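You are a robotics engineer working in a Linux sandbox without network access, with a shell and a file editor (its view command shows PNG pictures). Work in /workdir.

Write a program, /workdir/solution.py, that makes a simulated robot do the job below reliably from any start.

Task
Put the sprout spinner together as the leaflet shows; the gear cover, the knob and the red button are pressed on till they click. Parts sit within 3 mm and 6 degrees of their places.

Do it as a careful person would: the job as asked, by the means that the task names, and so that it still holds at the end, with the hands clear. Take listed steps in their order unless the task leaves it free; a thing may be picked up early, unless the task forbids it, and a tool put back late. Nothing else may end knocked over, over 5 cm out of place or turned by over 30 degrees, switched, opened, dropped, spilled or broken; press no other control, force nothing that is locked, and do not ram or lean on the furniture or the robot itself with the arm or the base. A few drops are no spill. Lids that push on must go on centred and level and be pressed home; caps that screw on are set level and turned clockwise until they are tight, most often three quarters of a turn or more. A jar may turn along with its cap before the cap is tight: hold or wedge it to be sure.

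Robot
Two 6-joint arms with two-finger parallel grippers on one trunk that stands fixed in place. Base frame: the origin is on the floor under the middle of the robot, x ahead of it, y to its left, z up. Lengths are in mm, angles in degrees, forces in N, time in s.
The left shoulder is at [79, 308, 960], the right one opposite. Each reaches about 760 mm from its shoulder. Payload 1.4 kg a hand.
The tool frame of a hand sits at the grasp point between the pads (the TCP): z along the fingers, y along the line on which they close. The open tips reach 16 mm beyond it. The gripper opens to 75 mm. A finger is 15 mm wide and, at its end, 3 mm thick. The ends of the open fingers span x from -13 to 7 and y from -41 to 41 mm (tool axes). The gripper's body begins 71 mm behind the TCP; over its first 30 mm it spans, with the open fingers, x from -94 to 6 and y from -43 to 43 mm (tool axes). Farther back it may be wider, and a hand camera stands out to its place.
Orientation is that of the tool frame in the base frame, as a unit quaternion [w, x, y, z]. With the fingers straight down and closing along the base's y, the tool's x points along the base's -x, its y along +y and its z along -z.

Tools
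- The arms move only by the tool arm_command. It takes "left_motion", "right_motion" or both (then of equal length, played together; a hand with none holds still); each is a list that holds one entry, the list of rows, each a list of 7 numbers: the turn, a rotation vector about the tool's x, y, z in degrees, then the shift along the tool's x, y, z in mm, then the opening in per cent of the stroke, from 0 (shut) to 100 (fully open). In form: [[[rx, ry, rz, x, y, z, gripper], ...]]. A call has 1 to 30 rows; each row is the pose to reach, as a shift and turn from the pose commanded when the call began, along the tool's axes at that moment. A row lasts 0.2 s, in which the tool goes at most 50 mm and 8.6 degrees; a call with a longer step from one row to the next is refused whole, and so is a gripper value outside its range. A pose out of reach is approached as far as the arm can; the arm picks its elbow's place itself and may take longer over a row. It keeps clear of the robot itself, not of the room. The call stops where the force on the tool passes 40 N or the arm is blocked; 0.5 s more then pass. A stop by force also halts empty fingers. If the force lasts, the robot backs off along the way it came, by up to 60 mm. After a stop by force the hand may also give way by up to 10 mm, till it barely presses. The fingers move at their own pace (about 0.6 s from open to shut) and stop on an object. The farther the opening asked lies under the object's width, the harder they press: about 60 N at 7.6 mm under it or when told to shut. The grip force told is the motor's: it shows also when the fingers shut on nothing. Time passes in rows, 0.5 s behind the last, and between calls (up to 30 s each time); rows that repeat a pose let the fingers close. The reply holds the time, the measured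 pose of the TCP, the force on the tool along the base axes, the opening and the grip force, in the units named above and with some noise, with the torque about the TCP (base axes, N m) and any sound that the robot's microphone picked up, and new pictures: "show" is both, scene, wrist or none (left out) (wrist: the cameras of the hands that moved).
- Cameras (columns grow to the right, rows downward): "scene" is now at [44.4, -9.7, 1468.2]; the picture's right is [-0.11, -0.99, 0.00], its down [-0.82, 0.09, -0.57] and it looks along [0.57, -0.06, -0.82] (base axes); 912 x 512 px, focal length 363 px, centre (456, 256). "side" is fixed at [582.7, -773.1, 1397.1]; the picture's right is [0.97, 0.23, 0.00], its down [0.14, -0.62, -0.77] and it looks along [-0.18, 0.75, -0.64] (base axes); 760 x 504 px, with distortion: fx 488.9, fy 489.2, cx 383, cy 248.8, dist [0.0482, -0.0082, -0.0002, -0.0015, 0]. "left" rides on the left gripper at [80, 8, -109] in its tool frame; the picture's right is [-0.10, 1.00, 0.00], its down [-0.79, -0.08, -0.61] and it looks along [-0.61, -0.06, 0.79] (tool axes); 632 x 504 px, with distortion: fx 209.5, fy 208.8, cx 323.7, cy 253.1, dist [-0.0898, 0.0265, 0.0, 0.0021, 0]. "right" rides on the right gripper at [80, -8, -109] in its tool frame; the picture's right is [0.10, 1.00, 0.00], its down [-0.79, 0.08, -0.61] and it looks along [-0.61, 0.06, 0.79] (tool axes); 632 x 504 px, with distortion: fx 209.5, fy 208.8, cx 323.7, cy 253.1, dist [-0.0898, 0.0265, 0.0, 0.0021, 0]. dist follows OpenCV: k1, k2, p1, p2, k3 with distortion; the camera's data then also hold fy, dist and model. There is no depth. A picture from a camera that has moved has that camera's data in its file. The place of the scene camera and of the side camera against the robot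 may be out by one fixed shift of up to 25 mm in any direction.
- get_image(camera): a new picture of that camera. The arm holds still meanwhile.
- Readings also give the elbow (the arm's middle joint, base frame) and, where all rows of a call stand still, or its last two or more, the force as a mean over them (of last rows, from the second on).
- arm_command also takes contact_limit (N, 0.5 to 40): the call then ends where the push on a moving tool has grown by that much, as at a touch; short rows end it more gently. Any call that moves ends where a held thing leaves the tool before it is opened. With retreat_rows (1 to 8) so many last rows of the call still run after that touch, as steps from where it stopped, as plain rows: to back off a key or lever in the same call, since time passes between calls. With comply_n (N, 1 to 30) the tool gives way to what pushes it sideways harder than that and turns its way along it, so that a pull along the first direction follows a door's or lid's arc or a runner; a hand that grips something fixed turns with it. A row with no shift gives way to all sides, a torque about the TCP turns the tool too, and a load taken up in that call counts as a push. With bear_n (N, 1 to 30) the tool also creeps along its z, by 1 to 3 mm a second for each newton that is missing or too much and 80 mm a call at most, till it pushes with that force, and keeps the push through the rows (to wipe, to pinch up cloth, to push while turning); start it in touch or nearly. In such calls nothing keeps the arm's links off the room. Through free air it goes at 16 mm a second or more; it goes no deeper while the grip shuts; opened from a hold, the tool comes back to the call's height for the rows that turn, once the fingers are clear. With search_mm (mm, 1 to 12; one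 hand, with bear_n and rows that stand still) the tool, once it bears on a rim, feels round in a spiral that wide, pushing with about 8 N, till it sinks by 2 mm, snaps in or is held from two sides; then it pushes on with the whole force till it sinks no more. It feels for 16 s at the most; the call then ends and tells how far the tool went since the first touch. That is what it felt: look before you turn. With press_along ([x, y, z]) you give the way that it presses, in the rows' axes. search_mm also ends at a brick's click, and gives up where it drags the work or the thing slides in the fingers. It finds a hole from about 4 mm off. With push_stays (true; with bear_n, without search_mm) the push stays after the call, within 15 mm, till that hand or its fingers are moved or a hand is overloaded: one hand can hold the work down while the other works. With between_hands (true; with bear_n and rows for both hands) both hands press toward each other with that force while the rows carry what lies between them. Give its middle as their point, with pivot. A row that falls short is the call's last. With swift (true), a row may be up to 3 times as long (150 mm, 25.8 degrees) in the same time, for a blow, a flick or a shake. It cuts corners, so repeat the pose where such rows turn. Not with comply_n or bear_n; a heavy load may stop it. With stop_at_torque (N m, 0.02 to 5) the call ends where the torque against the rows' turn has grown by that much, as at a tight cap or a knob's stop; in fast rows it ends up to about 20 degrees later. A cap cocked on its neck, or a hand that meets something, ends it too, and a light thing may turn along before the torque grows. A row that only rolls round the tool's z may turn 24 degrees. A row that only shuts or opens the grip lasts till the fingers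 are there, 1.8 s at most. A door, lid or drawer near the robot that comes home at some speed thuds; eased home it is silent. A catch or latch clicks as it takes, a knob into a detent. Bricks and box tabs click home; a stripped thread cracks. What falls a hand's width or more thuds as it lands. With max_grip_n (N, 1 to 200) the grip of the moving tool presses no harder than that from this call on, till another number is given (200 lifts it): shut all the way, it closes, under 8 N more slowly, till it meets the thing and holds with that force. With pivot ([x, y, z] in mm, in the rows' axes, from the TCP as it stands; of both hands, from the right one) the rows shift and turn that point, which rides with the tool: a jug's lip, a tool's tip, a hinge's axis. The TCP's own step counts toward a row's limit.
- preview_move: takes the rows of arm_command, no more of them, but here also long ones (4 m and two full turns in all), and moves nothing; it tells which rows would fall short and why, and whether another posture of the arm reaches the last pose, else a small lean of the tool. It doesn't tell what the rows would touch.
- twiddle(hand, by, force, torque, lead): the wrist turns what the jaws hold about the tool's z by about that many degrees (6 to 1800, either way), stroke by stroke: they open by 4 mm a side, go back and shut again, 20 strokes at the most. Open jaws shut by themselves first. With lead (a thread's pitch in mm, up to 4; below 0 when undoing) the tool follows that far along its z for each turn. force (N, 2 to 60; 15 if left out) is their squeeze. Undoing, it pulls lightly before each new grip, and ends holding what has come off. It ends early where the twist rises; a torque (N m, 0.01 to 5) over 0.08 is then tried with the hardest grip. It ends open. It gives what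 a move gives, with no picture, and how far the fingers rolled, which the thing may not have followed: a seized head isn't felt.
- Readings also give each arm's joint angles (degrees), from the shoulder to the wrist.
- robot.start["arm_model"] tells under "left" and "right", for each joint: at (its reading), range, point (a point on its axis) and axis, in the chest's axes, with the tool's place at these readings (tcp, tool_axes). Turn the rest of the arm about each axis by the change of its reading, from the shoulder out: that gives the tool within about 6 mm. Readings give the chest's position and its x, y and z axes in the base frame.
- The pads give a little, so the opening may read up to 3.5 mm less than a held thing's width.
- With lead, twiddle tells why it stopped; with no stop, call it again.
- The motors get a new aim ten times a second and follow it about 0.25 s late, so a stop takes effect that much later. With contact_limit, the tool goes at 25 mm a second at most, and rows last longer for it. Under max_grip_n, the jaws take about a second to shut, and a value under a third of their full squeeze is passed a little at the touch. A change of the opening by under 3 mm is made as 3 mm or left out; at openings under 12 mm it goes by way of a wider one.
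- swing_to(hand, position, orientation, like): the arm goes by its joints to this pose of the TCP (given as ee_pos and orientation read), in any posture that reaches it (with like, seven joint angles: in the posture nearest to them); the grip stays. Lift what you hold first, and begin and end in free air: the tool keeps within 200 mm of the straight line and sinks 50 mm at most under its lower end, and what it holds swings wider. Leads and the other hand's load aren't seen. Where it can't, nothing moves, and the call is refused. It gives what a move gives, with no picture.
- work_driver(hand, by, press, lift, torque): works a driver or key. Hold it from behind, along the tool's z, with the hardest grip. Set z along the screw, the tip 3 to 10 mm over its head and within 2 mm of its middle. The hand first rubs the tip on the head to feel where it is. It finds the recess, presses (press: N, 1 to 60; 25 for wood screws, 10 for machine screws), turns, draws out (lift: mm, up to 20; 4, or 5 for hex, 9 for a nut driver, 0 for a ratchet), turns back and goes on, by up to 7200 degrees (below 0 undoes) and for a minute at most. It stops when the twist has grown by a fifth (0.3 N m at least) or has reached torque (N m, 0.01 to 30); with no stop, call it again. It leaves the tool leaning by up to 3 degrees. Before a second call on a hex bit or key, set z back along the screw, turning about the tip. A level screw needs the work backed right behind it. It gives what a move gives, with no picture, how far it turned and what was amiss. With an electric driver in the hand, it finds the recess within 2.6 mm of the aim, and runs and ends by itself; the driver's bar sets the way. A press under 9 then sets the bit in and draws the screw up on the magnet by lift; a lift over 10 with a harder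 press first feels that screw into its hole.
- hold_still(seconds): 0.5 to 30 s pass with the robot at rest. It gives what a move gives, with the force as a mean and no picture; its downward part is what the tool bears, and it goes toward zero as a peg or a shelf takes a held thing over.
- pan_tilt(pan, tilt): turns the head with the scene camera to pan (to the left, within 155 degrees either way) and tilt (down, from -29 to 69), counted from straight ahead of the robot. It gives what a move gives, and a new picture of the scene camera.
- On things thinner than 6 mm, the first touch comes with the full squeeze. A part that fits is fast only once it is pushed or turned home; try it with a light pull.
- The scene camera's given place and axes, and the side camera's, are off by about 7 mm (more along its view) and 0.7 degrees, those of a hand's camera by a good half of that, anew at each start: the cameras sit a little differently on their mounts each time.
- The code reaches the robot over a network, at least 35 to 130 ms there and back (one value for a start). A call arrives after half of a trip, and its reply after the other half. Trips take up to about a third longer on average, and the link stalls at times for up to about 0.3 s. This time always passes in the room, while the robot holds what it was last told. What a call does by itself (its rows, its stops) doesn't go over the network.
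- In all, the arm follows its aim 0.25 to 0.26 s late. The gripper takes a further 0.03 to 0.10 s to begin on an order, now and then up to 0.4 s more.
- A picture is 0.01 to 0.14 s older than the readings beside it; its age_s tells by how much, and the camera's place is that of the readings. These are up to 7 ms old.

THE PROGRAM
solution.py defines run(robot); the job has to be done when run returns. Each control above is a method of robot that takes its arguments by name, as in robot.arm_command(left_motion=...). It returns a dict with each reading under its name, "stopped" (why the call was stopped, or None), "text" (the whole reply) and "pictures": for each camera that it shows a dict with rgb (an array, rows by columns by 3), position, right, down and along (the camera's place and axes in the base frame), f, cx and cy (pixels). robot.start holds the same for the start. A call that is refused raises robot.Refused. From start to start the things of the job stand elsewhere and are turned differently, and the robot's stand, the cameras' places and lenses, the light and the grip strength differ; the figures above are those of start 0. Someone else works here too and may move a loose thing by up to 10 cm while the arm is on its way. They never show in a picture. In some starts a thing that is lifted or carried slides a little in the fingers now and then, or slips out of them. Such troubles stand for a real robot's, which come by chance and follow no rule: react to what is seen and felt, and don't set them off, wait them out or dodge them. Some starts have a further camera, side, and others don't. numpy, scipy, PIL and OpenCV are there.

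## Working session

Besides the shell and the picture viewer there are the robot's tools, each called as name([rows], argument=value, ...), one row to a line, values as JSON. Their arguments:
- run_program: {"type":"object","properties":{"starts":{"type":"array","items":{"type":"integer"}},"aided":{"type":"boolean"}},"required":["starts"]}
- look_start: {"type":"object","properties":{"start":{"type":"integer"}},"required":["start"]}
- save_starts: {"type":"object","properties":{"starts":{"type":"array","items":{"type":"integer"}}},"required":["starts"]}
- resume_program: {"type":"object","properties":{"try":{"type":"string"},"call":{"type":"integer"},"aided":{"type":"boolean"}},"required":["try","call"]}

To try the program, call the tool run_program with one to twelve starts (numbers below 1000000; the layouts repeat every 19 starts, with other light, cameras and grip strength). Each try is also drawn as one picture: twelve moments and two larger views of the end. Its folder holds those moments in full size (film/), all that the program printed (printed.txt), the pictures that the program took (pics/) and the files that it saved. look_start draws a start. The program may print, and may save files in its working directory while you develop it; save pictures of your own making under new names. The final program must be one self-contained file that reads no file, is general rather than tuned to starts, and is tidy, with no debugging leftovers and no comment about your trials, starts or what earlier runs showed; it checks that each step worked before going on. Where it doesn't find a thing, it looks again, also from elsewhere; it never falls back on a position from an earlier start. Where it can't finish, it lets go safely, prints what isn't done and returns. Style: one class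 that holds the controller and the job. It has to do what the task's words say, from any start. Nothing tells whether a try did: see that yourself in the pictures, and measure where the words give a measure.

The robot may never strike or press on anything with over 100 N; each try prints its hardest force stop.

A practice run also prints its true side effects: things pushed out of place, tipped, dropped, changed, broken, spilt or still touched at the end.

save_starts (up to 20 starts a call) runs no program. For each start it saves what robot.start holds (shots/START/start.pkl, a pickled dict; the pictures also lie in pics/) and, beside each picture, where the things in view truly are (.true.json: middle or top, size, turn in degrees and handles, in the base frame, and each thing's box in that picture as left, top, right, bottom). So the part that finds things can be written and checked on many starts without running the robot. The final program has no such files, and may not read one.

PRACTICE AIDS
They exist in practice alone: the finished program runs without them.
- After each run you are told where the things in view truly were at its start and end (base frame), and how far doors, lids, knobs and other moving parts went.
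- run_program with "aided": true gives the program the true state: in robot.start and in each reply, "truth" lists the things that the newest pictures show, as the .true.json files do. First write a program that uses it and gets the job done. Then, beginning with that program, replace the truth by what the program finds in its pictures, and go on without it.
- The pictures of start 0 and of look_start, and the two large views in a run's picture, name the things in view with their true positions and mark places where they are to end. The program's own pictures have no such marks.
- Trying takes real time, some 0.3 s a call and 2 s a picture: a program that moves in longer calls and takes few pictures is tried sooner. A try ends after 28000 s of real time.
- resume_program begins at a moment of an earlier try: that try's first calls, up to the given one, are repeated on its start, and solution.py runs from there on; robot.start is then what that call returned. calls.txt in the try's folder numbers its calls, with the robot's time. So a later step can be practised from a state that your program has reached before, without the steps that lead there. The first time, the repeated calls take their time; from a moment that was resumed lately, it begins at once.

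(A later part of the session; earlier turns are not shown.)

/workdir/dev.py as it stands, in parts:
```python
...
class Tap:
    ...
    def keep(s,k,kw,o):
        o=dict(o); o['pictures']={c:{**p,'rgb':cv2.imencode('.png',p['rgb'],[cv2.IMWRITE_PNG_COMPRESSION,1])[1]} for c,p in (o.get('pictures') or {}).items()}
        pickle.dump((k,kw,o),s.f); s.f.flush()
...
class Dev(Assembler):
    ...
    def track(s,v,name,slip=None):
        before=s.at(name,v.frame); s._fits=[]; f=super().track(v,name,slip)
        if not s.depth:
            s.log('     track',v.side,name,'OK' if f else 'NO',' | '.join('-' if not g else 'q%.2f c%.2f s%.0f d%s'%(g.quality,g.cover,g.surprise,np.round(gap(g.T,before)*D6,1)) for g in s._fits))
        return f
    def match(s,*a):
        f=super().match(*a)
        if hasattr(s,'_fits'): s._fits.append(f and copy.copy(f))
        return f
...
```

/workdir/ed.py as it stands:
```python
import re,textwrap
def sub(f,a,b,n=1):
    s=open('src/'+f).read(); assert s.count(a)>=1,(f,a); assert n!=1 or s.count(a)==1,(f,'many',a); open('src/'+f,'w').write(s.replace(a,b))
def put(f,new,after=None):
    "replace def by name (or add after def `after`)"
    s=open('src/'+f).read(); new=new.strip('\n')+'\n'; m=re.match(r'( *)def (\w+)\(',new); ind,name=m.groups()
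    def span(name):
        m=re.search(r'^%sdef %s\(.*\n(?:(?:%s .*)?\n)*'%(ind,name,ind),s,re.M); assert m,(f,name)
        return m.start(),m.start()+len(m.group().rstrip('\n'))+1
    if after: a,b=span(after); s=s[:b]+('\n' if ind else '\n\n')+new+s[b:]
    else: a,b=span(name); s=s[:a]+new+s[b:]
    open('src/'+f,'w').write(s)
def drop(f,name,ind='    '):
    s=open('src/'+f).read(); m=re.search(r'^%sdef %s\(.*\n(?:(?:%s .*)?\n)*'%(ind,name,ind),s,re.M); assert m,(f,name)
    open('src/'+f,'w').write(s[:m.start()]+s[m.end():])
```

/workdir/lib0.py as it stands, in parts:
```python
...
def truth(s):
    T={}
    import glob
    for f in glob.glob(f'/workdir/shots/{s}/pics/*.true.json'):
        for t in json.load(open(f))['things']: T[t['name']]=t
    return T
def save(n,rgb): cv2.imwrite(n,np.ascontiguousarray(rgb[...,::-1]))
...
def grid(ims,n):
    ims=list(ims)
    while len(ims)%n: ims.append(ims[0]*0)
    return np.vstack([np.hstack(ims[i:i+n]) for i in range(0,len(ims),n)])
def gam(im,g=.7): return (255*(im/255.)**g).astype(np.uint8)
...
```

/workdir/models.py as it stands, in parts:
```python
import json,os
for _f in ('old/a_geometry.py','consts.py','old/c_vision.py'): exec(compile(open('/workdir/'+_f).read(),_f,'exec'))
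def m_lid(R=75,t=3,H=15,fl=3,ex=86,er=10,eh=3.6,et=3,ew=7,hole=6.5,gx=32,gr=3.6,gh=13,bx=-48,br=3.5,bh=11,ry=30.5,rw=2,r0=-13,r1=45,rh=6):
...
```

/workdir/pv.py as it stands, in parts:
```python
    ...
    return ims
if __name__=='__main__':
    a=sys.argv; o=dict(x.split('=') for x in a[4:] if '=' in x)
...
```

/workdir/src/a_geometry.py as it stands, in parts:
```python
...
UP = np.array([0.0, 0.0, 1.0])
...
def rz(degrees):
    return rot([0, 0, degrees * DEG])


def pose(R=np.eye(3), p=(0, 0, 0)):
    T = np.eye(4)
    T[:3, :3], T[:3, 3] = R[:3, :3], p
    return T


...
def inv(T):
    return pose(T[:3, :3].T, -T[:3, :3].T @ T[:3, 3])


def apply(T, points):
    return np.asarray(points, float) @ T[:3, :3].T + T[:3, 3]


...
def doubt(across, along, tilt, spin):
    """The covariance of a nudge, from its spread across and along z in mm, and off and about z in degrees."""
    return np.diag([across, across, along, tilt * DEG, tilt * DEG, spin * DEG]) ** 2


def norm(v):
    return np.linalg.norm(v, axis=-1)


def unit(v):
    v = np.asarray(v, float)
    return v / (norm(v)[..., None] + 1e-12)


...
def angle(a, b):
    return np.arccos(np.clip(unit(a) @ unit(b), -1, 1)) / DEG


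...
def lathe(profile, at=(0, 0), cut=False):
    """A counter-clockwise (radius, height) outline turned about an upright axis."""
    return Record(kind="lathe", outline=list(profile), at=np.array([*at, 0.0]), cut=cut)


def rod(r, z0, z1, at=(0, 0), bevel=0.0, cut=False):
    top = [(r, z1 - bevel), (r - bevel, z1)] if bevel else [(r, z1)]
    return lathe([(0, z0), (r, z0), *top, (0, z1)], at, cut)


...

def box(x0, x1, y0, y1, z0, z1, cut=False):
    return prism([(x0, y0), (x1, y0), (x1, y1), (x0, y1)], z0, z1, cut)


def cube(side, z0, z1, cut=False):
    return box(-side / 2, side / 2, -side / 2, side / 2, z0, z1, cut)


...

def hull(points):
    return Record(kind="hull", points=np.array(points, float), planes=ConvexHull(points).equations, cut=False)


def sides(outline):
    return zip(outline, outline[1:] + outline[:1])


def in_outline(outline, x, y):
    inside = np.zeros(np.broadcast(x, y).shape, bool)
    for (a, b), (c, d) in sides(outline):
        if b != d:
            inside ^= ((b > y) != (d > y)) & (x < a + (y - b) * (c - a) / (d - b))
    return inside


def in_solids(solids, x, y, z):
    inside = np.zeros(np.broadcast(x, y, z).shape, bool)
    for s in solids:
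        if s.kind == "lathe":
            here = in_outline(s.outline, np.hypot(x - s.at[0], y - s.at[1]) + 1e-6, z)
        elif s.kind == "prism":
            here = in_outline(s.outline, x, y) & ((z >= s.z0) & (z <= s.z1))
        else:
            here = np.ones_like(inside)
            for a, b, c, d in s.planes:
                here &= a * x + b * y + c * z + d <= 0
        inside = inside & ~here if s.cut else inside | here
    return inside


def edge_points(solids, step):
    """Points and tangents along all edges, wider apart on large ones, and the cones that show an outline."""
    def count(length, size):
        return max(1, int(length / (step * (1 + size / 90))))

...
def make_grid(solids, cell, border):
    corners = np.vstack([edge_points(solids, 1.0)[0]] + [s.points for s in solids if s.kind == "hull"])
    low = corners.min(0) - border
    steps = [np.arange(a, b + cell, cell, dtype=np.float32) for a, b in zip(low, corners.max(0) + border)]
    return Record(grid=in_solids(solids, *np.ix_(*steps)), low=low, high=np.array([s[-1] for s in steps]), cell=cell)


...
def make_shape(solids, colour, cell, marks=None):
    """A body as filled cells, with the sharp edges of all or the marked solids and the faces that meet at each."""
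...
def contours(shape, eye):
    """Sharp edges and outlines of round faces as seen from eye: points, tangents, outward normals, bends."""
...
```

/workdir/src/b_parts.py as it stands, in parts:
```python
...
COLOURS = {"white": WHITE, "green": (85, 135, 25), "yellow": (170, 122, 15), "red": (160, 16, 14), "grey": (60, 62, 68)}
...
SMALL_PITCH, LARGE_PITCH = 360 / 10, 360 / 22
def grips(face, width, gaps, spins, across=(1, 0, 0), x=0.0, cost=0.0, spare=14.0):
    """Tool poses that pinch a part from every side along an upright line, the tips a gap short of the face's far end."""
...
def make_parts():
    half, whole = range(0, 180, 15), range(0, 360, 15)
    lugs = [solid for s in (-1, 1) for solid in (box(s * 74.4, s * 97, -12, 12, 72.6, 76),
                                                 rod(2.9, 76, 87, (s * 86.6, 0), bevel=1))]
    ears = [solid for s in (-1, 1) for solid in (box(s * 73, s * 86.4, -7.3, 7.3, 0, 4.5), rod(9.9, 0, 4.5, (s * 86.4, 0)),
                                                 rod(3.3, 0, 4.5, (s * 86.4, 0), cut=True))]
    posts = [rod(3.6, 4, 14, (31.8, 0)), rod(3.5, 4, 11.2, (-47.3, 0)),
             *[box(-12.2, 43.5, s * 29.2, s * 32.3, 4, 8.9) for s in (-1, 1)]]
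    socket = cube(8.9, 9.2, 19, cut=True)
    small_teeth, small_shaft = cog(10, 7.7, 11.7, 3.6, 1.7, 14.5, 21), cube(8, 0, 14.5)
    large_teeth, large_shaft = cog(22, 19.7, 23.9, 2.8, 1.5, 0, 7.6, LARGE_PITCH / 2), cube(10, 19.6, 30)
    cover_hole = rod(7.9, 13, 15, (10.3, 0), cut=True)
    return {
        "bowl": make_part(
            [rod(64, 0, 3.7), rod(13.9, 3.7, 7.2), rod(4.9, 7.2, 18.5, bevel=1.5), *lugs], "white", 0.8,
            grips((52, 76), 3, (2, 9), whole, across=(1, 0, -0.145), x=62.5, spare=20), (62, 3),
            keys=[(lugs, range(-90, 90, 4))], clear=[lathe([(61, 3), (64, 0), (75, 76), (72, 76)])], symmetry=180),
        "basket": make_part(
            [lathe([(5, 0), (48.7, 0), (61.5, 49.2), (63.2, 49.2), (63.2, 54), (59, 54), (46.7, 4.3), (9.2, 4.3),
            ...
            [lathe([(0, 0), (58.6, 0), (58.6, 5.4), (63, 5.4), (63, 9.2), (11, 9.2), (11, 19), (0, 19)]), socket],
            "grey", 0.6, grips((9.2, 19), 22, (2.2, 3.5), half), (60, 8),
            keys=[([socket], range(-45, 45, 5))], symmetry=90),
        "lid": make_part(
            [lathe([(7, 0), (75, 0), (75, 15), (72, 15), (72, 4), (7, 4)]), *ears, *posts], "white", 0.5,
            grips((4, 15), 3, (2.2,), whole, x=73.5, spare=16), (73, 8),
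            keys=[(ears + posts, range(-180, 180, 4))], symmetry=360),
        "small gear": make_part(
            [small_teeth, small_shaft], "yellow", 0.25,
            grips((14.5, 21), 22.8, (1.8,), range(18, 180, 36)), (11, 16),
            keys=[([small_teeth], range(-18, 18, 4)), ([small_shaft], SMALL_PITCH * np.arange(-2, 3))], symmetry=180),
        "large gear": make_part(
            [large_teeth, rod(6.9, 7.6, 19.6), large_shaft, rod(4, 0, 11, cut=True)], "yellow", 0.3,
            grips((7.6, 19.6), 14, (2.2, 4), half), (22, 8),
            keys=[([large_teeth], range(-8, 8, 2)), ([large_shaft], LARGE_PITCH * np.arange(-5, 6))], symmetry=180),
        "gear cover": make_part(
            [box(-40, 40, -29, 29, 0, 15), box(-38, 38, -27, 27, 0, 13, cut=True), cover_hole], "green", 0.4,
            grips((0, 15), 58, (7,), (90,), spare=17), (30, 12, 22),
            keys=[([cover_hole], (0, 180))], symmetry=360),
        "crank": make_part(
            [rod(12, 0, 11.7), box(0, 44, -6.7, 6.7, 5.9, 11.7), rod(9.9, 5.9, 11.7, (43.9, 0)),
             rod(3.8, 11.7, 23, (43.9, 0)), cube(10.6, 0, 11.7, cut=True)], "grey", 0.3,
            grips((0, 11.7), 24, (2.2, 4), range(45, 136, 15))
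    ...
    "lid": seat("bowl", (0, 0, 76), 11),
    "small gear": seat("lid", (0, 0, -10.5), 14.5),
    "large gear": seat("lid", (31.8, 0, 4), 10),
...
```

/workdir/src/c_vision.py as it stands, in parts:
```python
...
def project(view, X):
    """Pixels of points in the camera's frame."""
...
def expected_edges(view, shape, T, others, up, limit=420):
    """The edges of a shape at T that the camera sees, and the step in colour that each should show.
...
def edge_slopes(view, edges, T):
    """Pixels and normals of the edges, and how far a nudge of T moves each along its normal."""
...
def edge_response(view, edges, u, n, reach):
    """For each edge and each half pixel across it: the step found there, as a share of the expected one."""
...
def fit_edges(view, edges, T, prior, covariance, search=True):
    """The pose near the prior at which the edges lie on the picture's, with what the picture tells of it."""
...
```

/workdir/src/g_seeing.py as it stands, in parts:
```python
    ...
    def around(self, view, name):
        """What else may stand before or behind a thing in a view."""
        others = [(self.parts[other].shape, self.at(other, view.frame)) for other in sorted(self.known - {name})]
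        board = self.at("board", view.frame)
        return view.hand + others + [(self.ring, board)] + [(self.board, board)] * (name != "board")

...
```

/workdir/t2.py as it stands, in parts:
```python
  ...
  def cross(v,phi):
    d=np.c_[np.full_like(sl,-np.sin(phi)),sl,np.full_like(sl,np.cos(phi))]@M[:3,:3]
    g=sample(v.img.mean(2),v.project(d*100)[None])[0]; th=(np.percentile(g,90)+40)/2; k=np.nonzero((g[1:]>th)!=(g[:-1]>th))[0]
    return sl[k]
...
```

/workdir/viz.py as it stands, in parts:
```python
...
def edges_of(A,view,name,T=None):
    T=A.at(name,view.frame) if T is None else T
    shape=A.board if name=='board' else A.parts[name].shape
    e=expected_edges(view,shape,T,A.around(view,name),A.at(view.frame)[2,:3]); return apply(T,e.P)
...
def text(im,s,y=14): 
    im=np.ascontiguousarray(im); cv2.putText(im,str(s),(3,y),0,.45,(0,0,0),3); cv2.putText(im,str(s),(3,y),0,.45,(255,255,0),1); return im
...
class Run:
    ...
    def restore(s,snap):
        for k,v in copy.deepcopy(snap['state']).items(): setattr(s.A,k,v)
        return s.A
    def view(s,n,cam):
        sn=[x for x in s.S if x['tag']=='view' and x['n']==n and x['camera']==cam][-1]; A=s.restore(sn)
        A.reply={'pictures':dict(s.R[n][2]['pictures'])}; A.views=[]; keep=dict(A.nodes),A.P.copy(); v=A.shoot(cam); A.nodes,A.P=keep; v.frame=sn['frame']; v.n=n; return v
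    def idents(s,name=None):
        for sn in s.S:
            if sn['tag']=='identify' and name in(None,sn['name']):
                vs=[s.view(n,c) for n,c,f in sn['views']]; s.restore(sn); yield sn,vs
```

View /workdir/v/a.png

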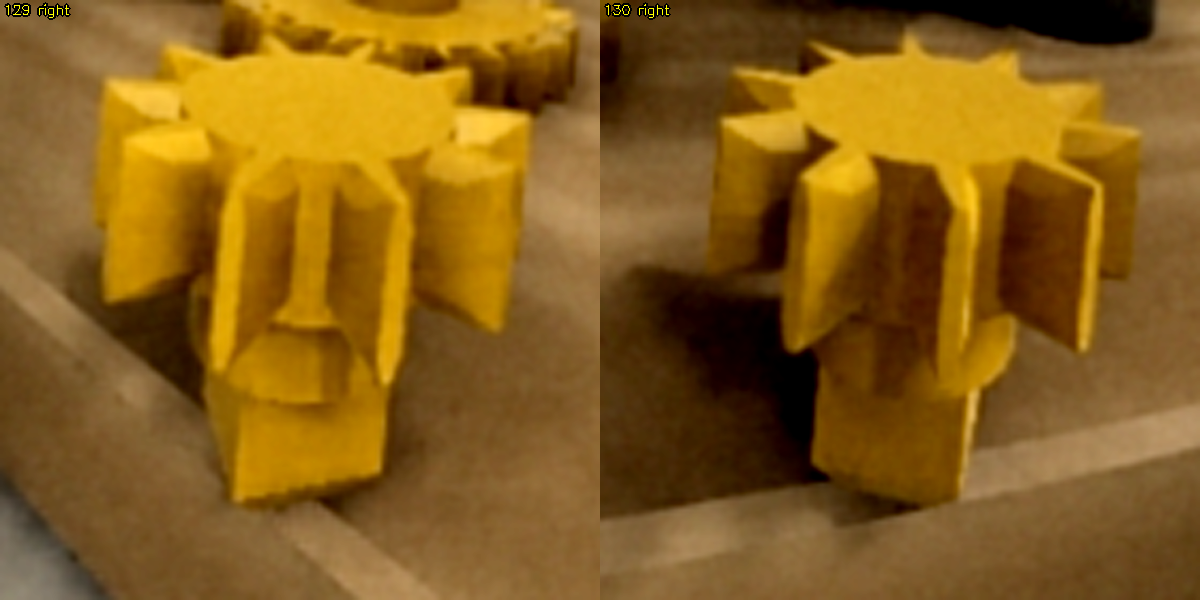

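```bash
cd /workdir; cat > t24.py <<'EOF'
from pv import *
def crop(folder,n,name,P,half,size=300,names=()):
    r=Run(folder); sn=[x for x in r.S if x['tag']=='view' and x['n']==n][-1]; v=r.view(n,sn['camera']); A=r.A
    for k in ['board',name]: A.track(v,k)
    T=A.at(name,v.frame); c=apply(T,P); z=unit(c); up=A.at(v.frame)[2,:3]; x=unit(np.cross(z,up)); y=np.cross(z,x)
    u,w=np.meshgrid(*[np.linspace(-half,half,size)]*2); m=project(v,c+u[...,None]*x+w[...,None]*y).astype(np.float32)
    raw=r.R[n][2]['pictures'][sn['camera']]['rgb']; im=cv2.remap(raw,m[...,0],m[...,1],cv2.INTER_CUBIC).astype(float)
    lo,hi=np.percentile(im,[1,99.5]); im=gam(np.clip((im-lo)/(hi-lo)*255,0,255),.8)
    for k in names:
        X=edges_of(A,v,k); X=X*(c@z/(X@z))[:,None]-c
        for a in (np.c_[X@x,X@y]/half+1)/2*(size-1): cv2.circle(im,(int(a[0]*16),int(a[1]*16)),12,(255,0,255),-1,cv2.LINE_AA,4)
    return text(im,'%s %d %.0fmm'%(folder[-2:],n,norm(c)))
if __name__=='__main__':
    ims=[crop(f'runs/014_start{s}',n,'plate',(0,0,17),16) for s,n in ((7,72),(7,95),(7,96),(5,103))]
    ims+=[crop(f'runs/014_start{s}',n,'lid',(0,0,4),h) for s,n,h in ((7,125,16),(7,158,30),(5,154,30),(5,163,30))]
    save('v/a.png',grid(ims,4))
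EOF
grep -E "SEATED" runs/014_start7/log.txt | cut -c1-100; python t24.py
```

```text
 68 SEATED basket True (0.1 -0.1 -0.1 y-75.0 t0.2) bowl (436.9 -7.1 756.2 y-89.9 t0.0)
 96 SEATED plate True (0.2 0.6 -0.3 y-0.5 t0.1) bowl (437.4 -6.6 756.5 y-90.3 t0.0)
126 SEATED lid True (0.1 -0.2 0.1 y-0.1 t0.0) bowl (437.8 -6.9 756.9 y-90.2 t0.1)
158 SEATED small gear False (-0.3 2.2 3.3 y-88.9 t1.1) bowl (437.7 -5.7 756.7 y-90.1 t0.1)Traceback (most recent call last):
  File "/workdir/t24.py", line 15, in <module>
    ims+=[crop(f'runs/014_start{s}',n,'lid',(0,0,4),h) for s,n,h in ((7,125,16),(7,158,30),(5,154,30),(5,163,30))]
          ~~~~^^^^^^^^^^^^^^^^^^^^^^^^^^^^^^^^^^^^^^^^
  File "/workdir/t24.py", line 3, in crop
    r=Run(folder); sn=[x for x in r.S if x['tag']=='view' and x['n']==n][-1]; v=r.view(n,sn['camera']); A=r.A
                      ~~~~~~~~~~~~~~~~~~~~~~~~~~~~~~~~~~~~~~~~~~~~~~~~~~^^^^
IndexError: list index out of range
```

View /workdir/v/a.png

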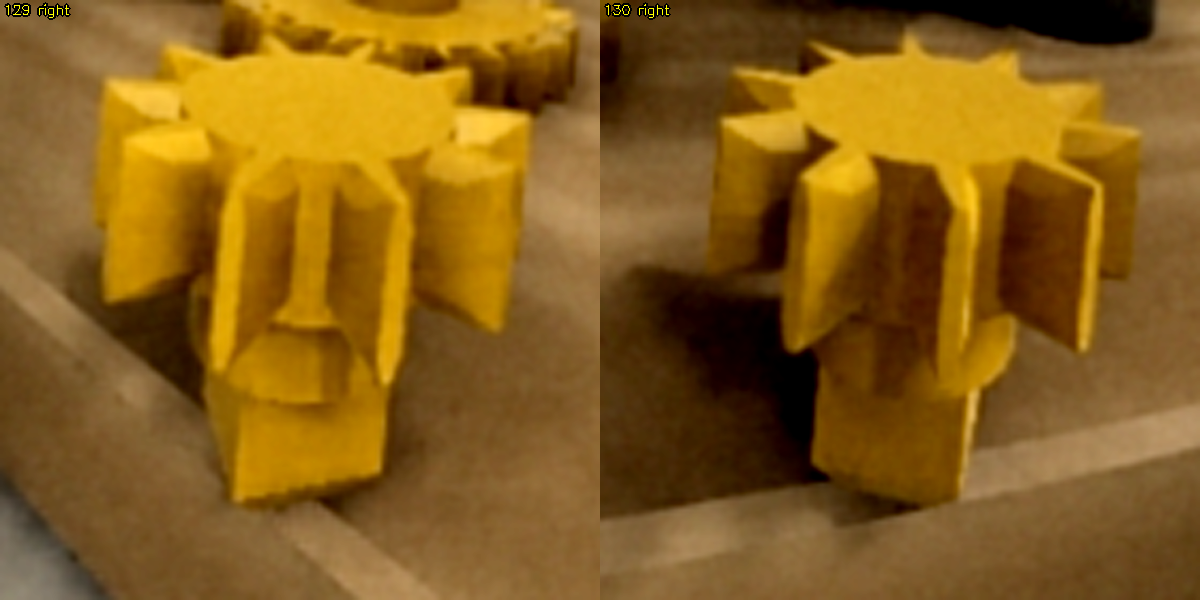

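```bash
cd /workdir; sed -i "s/sn=\[x for x in r.S if x\['tag'\]=='view' and x\['n'\]==n\]\[-1\]; v=r.view/sn=[x for x in r.S if x['tag']=='view' and x['n']>=n][0]; n=sn['n']; v=r.view/" t24.py; cp t24.py crop.py; python t24.py
```

```text
(no output)
```

View /workdir/v/a.png

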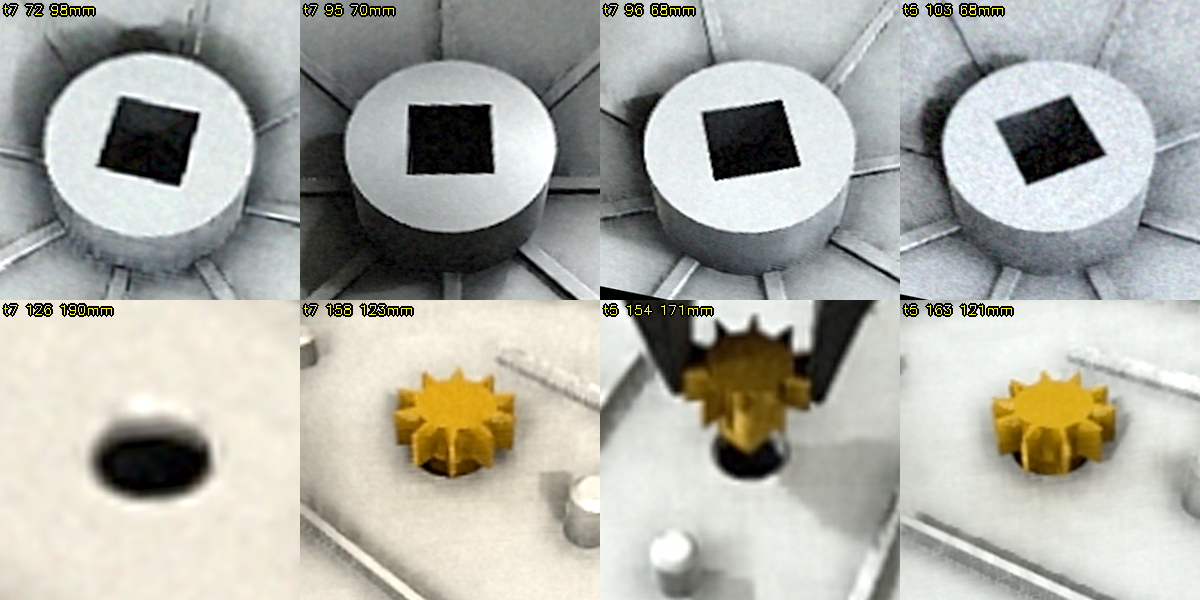

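```bash
cd /workdir; cat > e1.py <<'EOF'
from ed import *
put('a_geometry.py','''
def hull(points):
    convex = ConvexHull(points)
    planes = convex.equations
    edges = [np.intersect1d(convex.simplices[a], convex.simplices[b]) for a, near in enumerate(convex.neighbors)
             for b in near if a < b and planes[a, :3] @ planes[b, :3] < 0.995]
    return Record(kind="hull", edges=convex.points[np.array(edges)], planes=np.unique(planes.round(6), axis=0), cut=False)
''')
put('a_geometry.py','''
def cog(teeth, root, tip, root_width, tip_width, z0, z1, roof, phase=0.0):
    """A gear wheel whose teeth end in a roof above and below."""
    tooth = [(r, side * share * width / 2, z) for r, width in ((root - 0.5, root_width), (tip, tip_width)) for side in (-1, 1)
             for share, z in ((0.25, z0), (1, z0 + roof), (1, z1 - roof), (0.25, z1))]
    return [rod(root, z0, z1)] + [hull(tooth @ rz(phase + 360 * k / teeth).T) for k in range(teeth)]
''')
put('a_geometry.py','''
def peg(*levels):
    """A square shaft from its (side, height) levels."""
    return hull([(x * side / 2, y * side / 2, z) for side, z in levels for x in (-1, 1) for y in (-1, 1)])
''',after='cog')
sub('a_geometry.py','''        elif s.kind == "prism":
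            for p, q in sides(s.outline):
                for u, v in np.array([[(*p, s.z0), (*q, s.z0)], [(*p, s.z1), (*q, s.z1)], [(*p, s.z0), (*p, s.z1)]]):
                    n = count(norm(v - u), norm(v - u))
                    P.append(u + np.outer((np.arange(n) + 0.5) / n, v - u))
                    T.append(np.tile(unit(v - u), (n, 1)))
''','''        else:
            for u, v in s.edges:
                n = count(norm(v - u), norm(v - u))
                P.append(u + np.outer((np.arange(n) + 0.5) / n, v - u))
                T.append(np.tile(unit(v - u), (n, 1)))
''')
sub('a_geometry.py','''        elif s.kind == "prism":
            here = in_outline(s.outline, x, y) & ((z >= s.z0) & (z <= s.z1))
''','')
drop('a_geometry.py','prism','')
put('a_geometry.py','''
def box(x0, x1, y0, y1, z0, z1, cut=False):
    return hull(list(product((x0, x1), (y0, y1), (z0, z1))), cut)
''')
sub('a_geometry.py','def hull(points):','def hull(points, cut=False):'); sub('a_geometry.py','axis=0), cut=False)','axis=0), cut=cut)')
sub('a_geometry.py','''    corners = np.vstack([edge_points(solids, 1.0)[0]] + [s.points for s in solids if s.kind == "hull"])''','''    corners = edge_points(solids, 1.0)[0]''')
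sub('b_parts.py','''    small_teeth, small_shaft = cog(10, 7.7, 11.7, 3.6, 1.7, 14.5, 21), cube(8, 0, 14.5)
    large_teeth, large_shaft = cog(22, 19.7, 23.9, 2.8, 1.5, 0, 7.6, LARGE_PITCH / 2), cube(10, 19.6, 30)''','''    small_teeth, small_shaft = cog(10, 7.5, 12, 3.2, 0.7, 12.5, 21, 1.2), peg((6, 0), (8, 1.5), (8, 7.5))
    large_teeth, large_shaft = cog(22, 19.5, 24, 3.2, 0.7, 0, 8, 1.2, LARGE_PITCH / 2), peg((10, 19.6), (10, 28.5), (8, 30))''')
sub('b_parts.py','[small_teeth, small_shaft], "y','[*small_teeth, rod(5.9, 7.5, 12.5), small_shaft], "y')
sub('b_parts.py','[large_teeth, rod','[*large_teeth, rod'); sub('b_parts.py','([small_teeth],','(small_teeth,'); sub('b_parts.py','([large_teeth],','(large_teeth,')
EOF
python e1.py; cat > mfit.py <<'EOF'
"refine model parameters on recorded views: Gauss-Newton on edge offsets, poses marginalised"
from viz import *
from scipy.spatial import cKDTree
import glob
def gather(name,folders,near=260,limit=40,want=None):
    out=[]
    for f in folders:
        r=Run(f); S=[x for x in r.S]
        for i,sn in enumerate(S):
            if sn['tag']!='view' or sn['camera']=='scene' or (want and not want(f,sn)): continue
            nx=[x for x in S[i+1:i+4] if x['tag']!='view' and x['tag']!='identify' and x['n']==sn['n']]
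            if name not in sn['state']['known']: continue
            A=r.restore(sn); T=A.at(name,sn['frame']); c=apply(T,A.parts[name].centre)
            if norm(c)>near or c[2]<30 or angle(c,UP)>48: continue
            v=r.view(sn['n'],sn['camera']); A.track(v,'board'); fit=A.match(v,name,doubt(1,1,2,2))
            if fit and fit.quality>.2 and fit.cover>.5:
                del v.tints; out.append(Record(v=v,T=fit.T,others=A.around(v,name),up=A.at(v.frame)[2,:3],tag='%s:%d'%(f.split('_start')[1],sn['n']),q=fit.quality,d=norm(c),held=A.nodes[name].parent in SIDES,T0=T))
    out=[out[i] for i in np.unique(np.linspace(0,len(out)-1,limit).astype(int))]; print(len(out),'views',[int(o.d) for o in out]); return out
def refine(build,p0,obs,tint,cell,fixed=(),rounds=4,sd=1.0):
    p=dict(p0); keys=[k for k in p if k not in fixed]; col=COLOURS[tint]
    for it in range(rounds):
        sh=make_shape(build(Record(**p)),col,cell); alts=[]
        for k in keys:
            so=build(Record(**{**p,k:p[k]+.05})); P,Tn,cones=edge_points(so,.25); alts.append(Record(P=P,T=Tn,N=Tn,bend=0*P[:,0],cones=cones))
        H=np.eye(len(keys))/sd**2; g=np.array([(p0[k]-p[k])/sd**2 for k in keys]); Q=[]
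        for o in obs:
            e=expected_edges(o.v,sh,o.T,o.others,o.up,700)
            if len(e.P)<30: continue
            fit=fit_edges(o.v,e,o.T,o.T,doubt(1,1,1.5,1.5),it==0); o.T=fit.T; o.q=fit.quality; Q.append(fit.quality); o.e=e
            u,n,J=edge_slopes(o.v,e,o.T); found,offs=edge_response(o.v,e,u,n,3),np.arange(-2.5,2.6,.5); a,b,c=found[:,:-2],found[:,1:-1],found[:,2:]
            merit=np.where((b>a)&(b>=c)&(b>.08),np.minimum(b,1)*np.exp(-(offs/1.5)**2/4),0); best=(np.arange(len(u)),merit.argmax(1))
            miss=(offs+.25*(a-c)/np.minimum(a-2*b+c,-1e-6))[best]; w=e.trust*np.where(merit[best]>0,np.clip(b[best]/.4-.2,0,1),0)/(1+(miss/(1.5 if it<2 else .9))**2)**2/4
            K=[]
            for al in alts:
                P,Tn,_,_=contours(al,inv(o.T)[:3,3]); _,i=cKDTree(np.c_[P,abs(Tn)*3]).query(np.c_[e.P,abs(e.tangent)*3]); d=P[i]-e.P; d-=Tn[i]*(d*Tn[i]).sum(1)[:,None]
                d[norm(d)>.16]=0; K.append(((d@o.T[:3,:3].T)*J[:,:3]).sum(1)/.05)
            K=np.array(K).T; Hp=J.T@(J*w[:,None])+np.linalg.inv(doubt(3,3,3,3)); C=K.T@(J*w[:,None])@np.linalg.inv(Hp)
            H+=K.T@(K*w[:,None])-C@J.T@(K*w[:,None]); g+=K.T@(w*miss)-C@J.T@(w*miss)
        d=np.clip(np.linalg.solve(H,g)*1.3,-.7,.7)
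        for k,x in zip(keys,d): p[k]+=x
        print(it,'q %.3f'%np.mean(Q),end='; ')
    print(); print(', '.join('%s=%.2f(%.2f)'%(k,p[k],s) for k,s in zip(keys,np.sqrt(np.diag(np.linalg.inv(H)))))); return p
def look(obs,centre,half,size=400,dots=True,cols=3):
    ims=[]
    for o in obs:
        c=apply(o.T,centre); z=unit(c); x=unit(np.cross(z,o.up)); y=np.cross(z,x)
        u,w=np.meshgrid(*[np.linspace(-half,half,size)]*2); m=project(o.v,c+u[...,None]*x+w[...,None]*y).astype(np.float32)
        im=cv2.remap(o.v.image,m[...,0],m[...,1],cv2.INTER_CUBIC); lo,hi=np.percentile(im,[1,99.5]); im=gam(np.clip((im-lo)/(hi-lo)*255,0,255),.8)
        if dots:
            X=apply(o.T,o.e.P); X=X*(c@z/(X@z))[:,None]-c
            for a in (np.c_[X@x,X@y]/half+1)/2*(size-1): cv2.circle(im,(int(a[0]*16),int(a[1]*16)),14,(255,0,255),-1,cv2.LINE_AA,4)
        ims.append(text(im,'%s %.0fmm q%.2f'%(o.tag,o.d,o.q)))
    return ims
EOF
cat > m1.py <<'EOF'
from mfit import *; from lib0 import truth
obs=[]
for s in (1,4,5,7):
    r=Run(f'runs/014_start{s}'); sn=[x for x in r.S if x['tag']=='square' and x['name']=='small gear'][0]; vs=[r.view(n,c) for n,c,f in sn['views']]; A=r.restore(sn); name='small gear'
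    T=A.at(name,'board'); yaw=truth(s)[name]['yaw']; A.add(name,'board',pose(rz(yaw),(*T[:2,3],0)),doubt(1.5,1,.5,1))
    for v in vs:
        f=A.match(v,name); del v.tints; obs.append(Record(v=v,T=f.T,others=A.around(v,name),up=A.at(v.frame)[2,:3],tag=str(s),d=norm(f.T[:3,3])))
def build(p): return [*cog(10,p.root,p.tip,p.rw,p.tw,p.z0,21,p.roof),rod(p.cr,p.cz,p.z0),peg((p.sq-2,0),(p.sq,p.ch),(p.sq,p.cz))]
p=refine(build,dict(root=7.5,tip=12,rw=3.2,tw=.7,z0=12.5,roof=1.2,cr=5.9,cz=7.5,sq=8,ch=1.5),obs,'yellow',.25,('tip',),8)
save('v/a.png',grid(look([obs[i] for i in (2,6,7)],(0,0,11),15),3))
EOF
time python m1.py
```

```text
0 q 0.374; 1 q 0.389; 2 q 0.396; 3 q 0.399; 4 q 0.405; 5 q 0.406; 6 q 0.403; 7 q 0.404; 
root=7.88(0.15), rw=3.64(0.36), tw=1.21(0.20), z0=12.73(0.13), roof=1.01(0.11), cr=5.85(0.17), cz=7.28(0.28), sq=7.97(0.18), ch=1.31(0.19)
real	0m20.959s
user	0m19.951s
sys	0m0.433s
```

View /workdir/v/a.png

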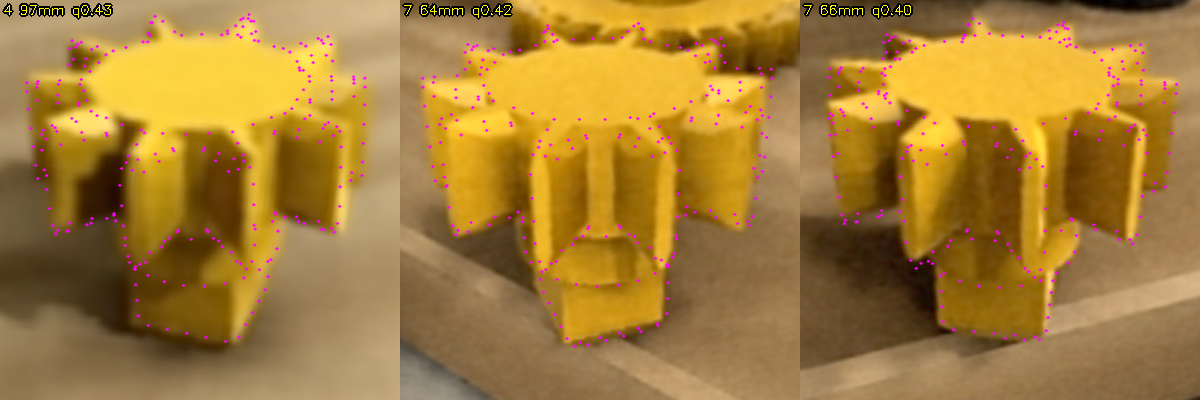

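```bash
cd /workdir; cat > e1.py <<'EOF'
from ed import *
sub('b_parts.py','cog(10, 7.5, 12, 3.2, 0.7, 12.5, 21, 1.2), peg((6, 0), (8, 1.5), (8, 7.5))','cog(10, 7.8, 11.9, 3.6, 1.1, 12.7, 21, 1), peg((5.6, 0), (8, 1.3), (8, 7.4))')
sub('b_parts.py','rod(5.9, 7.5, 12.5)','rod(5.9, 7.4, 12.7)'); sub('b_parts.py','grips((14.5, 21), 22.8, (1.8,)','grips((12.7, 21), 22.8, (1.5,)')
sub('b_parts.py','(0, 0, -10.5), 14.5)','(0, 0, -8.4), 7)')
EOF
python e1.py
cat > m2.py <<'EOF'
from mfit import *
F=sorted(glob.glob('runs/014_start*')+glob.glob('runs/010_start*'))
obs=gather('basket',F,210,36)
def build(p): return [lathe([(p.hole,0),(p.r0,0),(p.r1,p.zb),(63,p.zb),(63,54),(p.ri,54),(p.fi,p.fz),(p.tr,p.fz),(p.tr,p.tz),(p.hole,p.tz)])]
p=refine(build,dict(hole=5.2,r0=48.7,r1=61.5,zb=49.2,ri=59.5,fi=46.7,fz=4.3,tr=9.2,tz=13.7),obs,'green',.6,(),6)
o=sorted(obs,key=lambda o:o.d); save('v/a.png',grid(look([o[0],o[len(o)//3],o[2*len(o)//3],o[-1]],(0,0,32),78,500),2))
EOF
time python m2.py
```

```text
36 views [192, 197, 138, 137, 178, 178, 207, 204, 155, 144, 143, 143, 143, 186, 151, 134, 134, 162, 167, 148, 139, 158, 159, 147, 147, 145, 186, 160, 139, 140, 188, 164, 155, 144, 160, 199]
0 q 0.415; 1 q 0.414; 2 q 0.417; 3 q 0.424; 4 q 0.426; 5 q 0.430; 
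hole=5.24(0.10), r0=49.54(0.12), r1=62.00(0.10), zb=47.88(0.14), ri=59.68(0.05), fi=46.73(0.22), fz=4.51(0.23), tr=9.15(0.09), tz=13.18(0.14)
real	0m38.116s
user	0m35.430s
sys	0m0.684s
```

View /workdir/v/a.png

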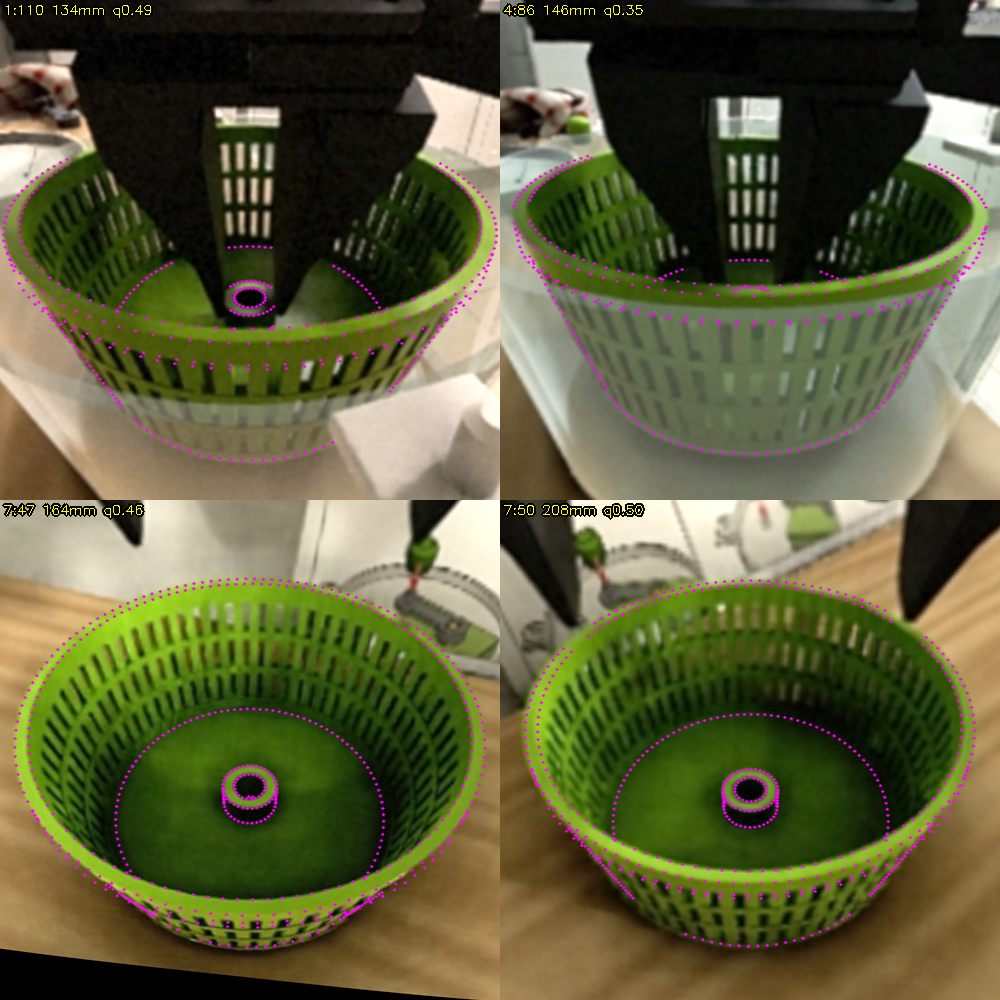

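```bash
cd /workdir; cat > m2.py <<'EOF'
from mfit import *
F=sorted(glob.glob('runs/014_start*')+glob.glob('runs/010_start*')); ims=[]
def pick(obs,c,h): o=sorted(obs,key=lambda o:o.d); return look([o[1],o[len(o)//2]],c,h,450)
w=sys.argv[1]
if w=='a':
    obs=gather('basket',F,210,36)
    def build(p): return [lathe([(p.hole,0),(p.r0,0),(62,p.h),(p.ri,p.h),(p.fi,p.fz),(p.tr,p.fz),(p.tr,p.tz),(p.hole,p.tz)])]
    refine(build,dict(hole=5.2,r0=49.5,h=54,ri=59,fi=46.7,fz=4.3,tr=9.1,tz=13.2),obs,'green',.6,(),6)
    obs=gather('plate',F,210,36)
    def build(p): return [lathe([(0,0),(p.sr,0),(p.sr,p.sz),(63,p.sz),(63,p.tz),(p.hr,p.tz),(p.hr,19),(0,19)]),cube(p.sq,9.2,19,True)]
    refine(build,dict(sr=58.6,sz=5.4,tz=9.2,hr=11,sq=8.9),obs,'grey',.5,(),5); ims+=pick(obs,(0,0,8),72)
    obs=gather('gear cover',F,200,30)
    def build(p): return [box(-40,40,-p.w,p.w,0,p.h),box(-38,38,-27,27,0,p.h-2,True),rod(p.r,p.h-2,p.h,(p.x,0),cut=True)]
    refine(build,dict(w=29,h=15,r=7.9,x=10.3),obs,'green',.4,(),5); ims+=pick(obs,(0,0,8),52)
else:
    obs=gather('bowl',F,230,44)
    def build(p): return [rod(p.fr,0,p.fz),rod(p.br,p.fz,p.bz),rod(p.pr,p.bz,p.pz,bevel=1.5),lathe([(p.ri,p.rz),(p.ro,p.rz),(p.ro,76),(p.ri,76)]),*[x for s in(-1,1) for x in (box(s*p.l0,s*97,-p.lw,p.lw,p.lz,p.lt),rod(p.qr,p.lt,p.qz,(s*p.qx,0),bevel=p.qb))]]
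    refine(build,dict(fr=64,fz=3.7,br=13.9,bz=7.2,pr=4.9,pz=18.5,ri=72,ro=75,rz=72.6,l0=74.4,lw=12,lz=72.6,lt=76,qr=2.9,qz=87,qx=86.6,qb=1),obs,'white',.6,(),5); ims+=pick(obs,(0,0,45),105)
    obs=gather('lid',F,210,44)
    def build(p): return [lathe([(p.hole,0),(75,0),(75,p.h),(p.ri,p.h),(p.ri,p.f),(p.hole,p.f)]),*[x for s in(-1,1) for x in (box(s*73,s*p.ex,-p.ew,p.ew,0,p.ez),rod(p.er,0,p.ez,(s*p.ex,0)),rod(p.eh,0,p.ez,(s*p.ex,0),cut=True))],rod(p.gr,p.f,p.gz,(p.gx,0),bevel=p.gb),rod(p.br,p.f,p.bz,(-p.bx,0),bevel=p.gb),*[box(-p.x0,p.x1,s*p.y0,s*p.y1,p.f,p.rz) for s in(-1,1)]]
    refine(build,dict(hole=7,h=15,ri=72,f=4,ex=86.4,ew=7.3,ez=4.5,er=9.9,eh=3.3,gr=3.6,gz=14,gx=31.8,gb=1,br=3.5,bz=11.2,bx=47.3,x0=12.2,x1=43.5,y0=29.2,y1=32.3,rz=8.9),obs,'white',.45,(),5); ims+=pick(obs,(0,0,5),85)
save(f'v/{w}.png',grid(ims,2))
EOF
python m2.py a > a.out 2>&1 & python m2.py b > b.out 2>&1; wait; cut -c1-600 a.out b.out | grep -v views
```

```text
0 q 0.457; 1 q 0.467; 2 q 0.473; 3 q 0.474; 4 q 0.476; 5 q 0.476; 
hole=5.16(0.10), r0=49.66(0.15), h=52.78(0.32), ri=58.74(0.05), fi=46.77(0.23), fz=3.90(0.37), tr=8.97(0.09), tz=12.68(0.33)
0 q 0.636; 1 q 0.648; 2 q 0.647; 3 q 0.647; 4 q 0.649; 
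sr=58.55(0.70), sz=6.51(0.27), tz=8.90(0.11), hr=11.02(0.04), sq=8.87(0.10)
0 q 0.623; 1 q 0.626; 2 q 0.623; 3 q 0.626; 4 q 0.632; 
w=28.81(0.10), h=15.10(0.23), r=8.52(0.07), x=10.33(0.13)
0 q 0.395; 1 q 0.413; 2 q 0.422; 3 q 0.422; 4 q 0.424; 
fr=64.11(0.07), fz=2.49(0.16), br=14.01(0.12), bz=6.62(0.26), pr=5.07(0.13), pz=17.76(0.30), ri=72.86(0.07), ro=75.85(0.06), rz=73.75(0.20), l0=74.40(0.33), lw=11.96(0.06), lz=72.20(0.14), lt=75.35(0.11), qr=2.86(0.05), qz=86.71(0.20), qx=86.84(0.08), qb=1.38(0.17)
0 q 0.630; 1 q 0.672; 2 q 0.675; 3 q 0.675; 4 q 0.675; 
hole=6.90(0.07), h=14.66(0.09), ri=71.81(0.03), f=3.58(0.09), ex=85.75(0.06), ew=7.08(0.12), ez=3.93(0.10), er=9.92(0.04), eh=3.36(0.06), gr=3.73(0.06), gz=14.15(0.23), gx=31.66(0.09), gb=0.68(0.18), br=3.80(0.07), bz=11.12(0.23), bx=46.36(0.10), x0=11.95(0.17), x1=43.39(0.12), y0=29.63(0.07), y1=32.18(0.05), rz=8.02(0.10)
```

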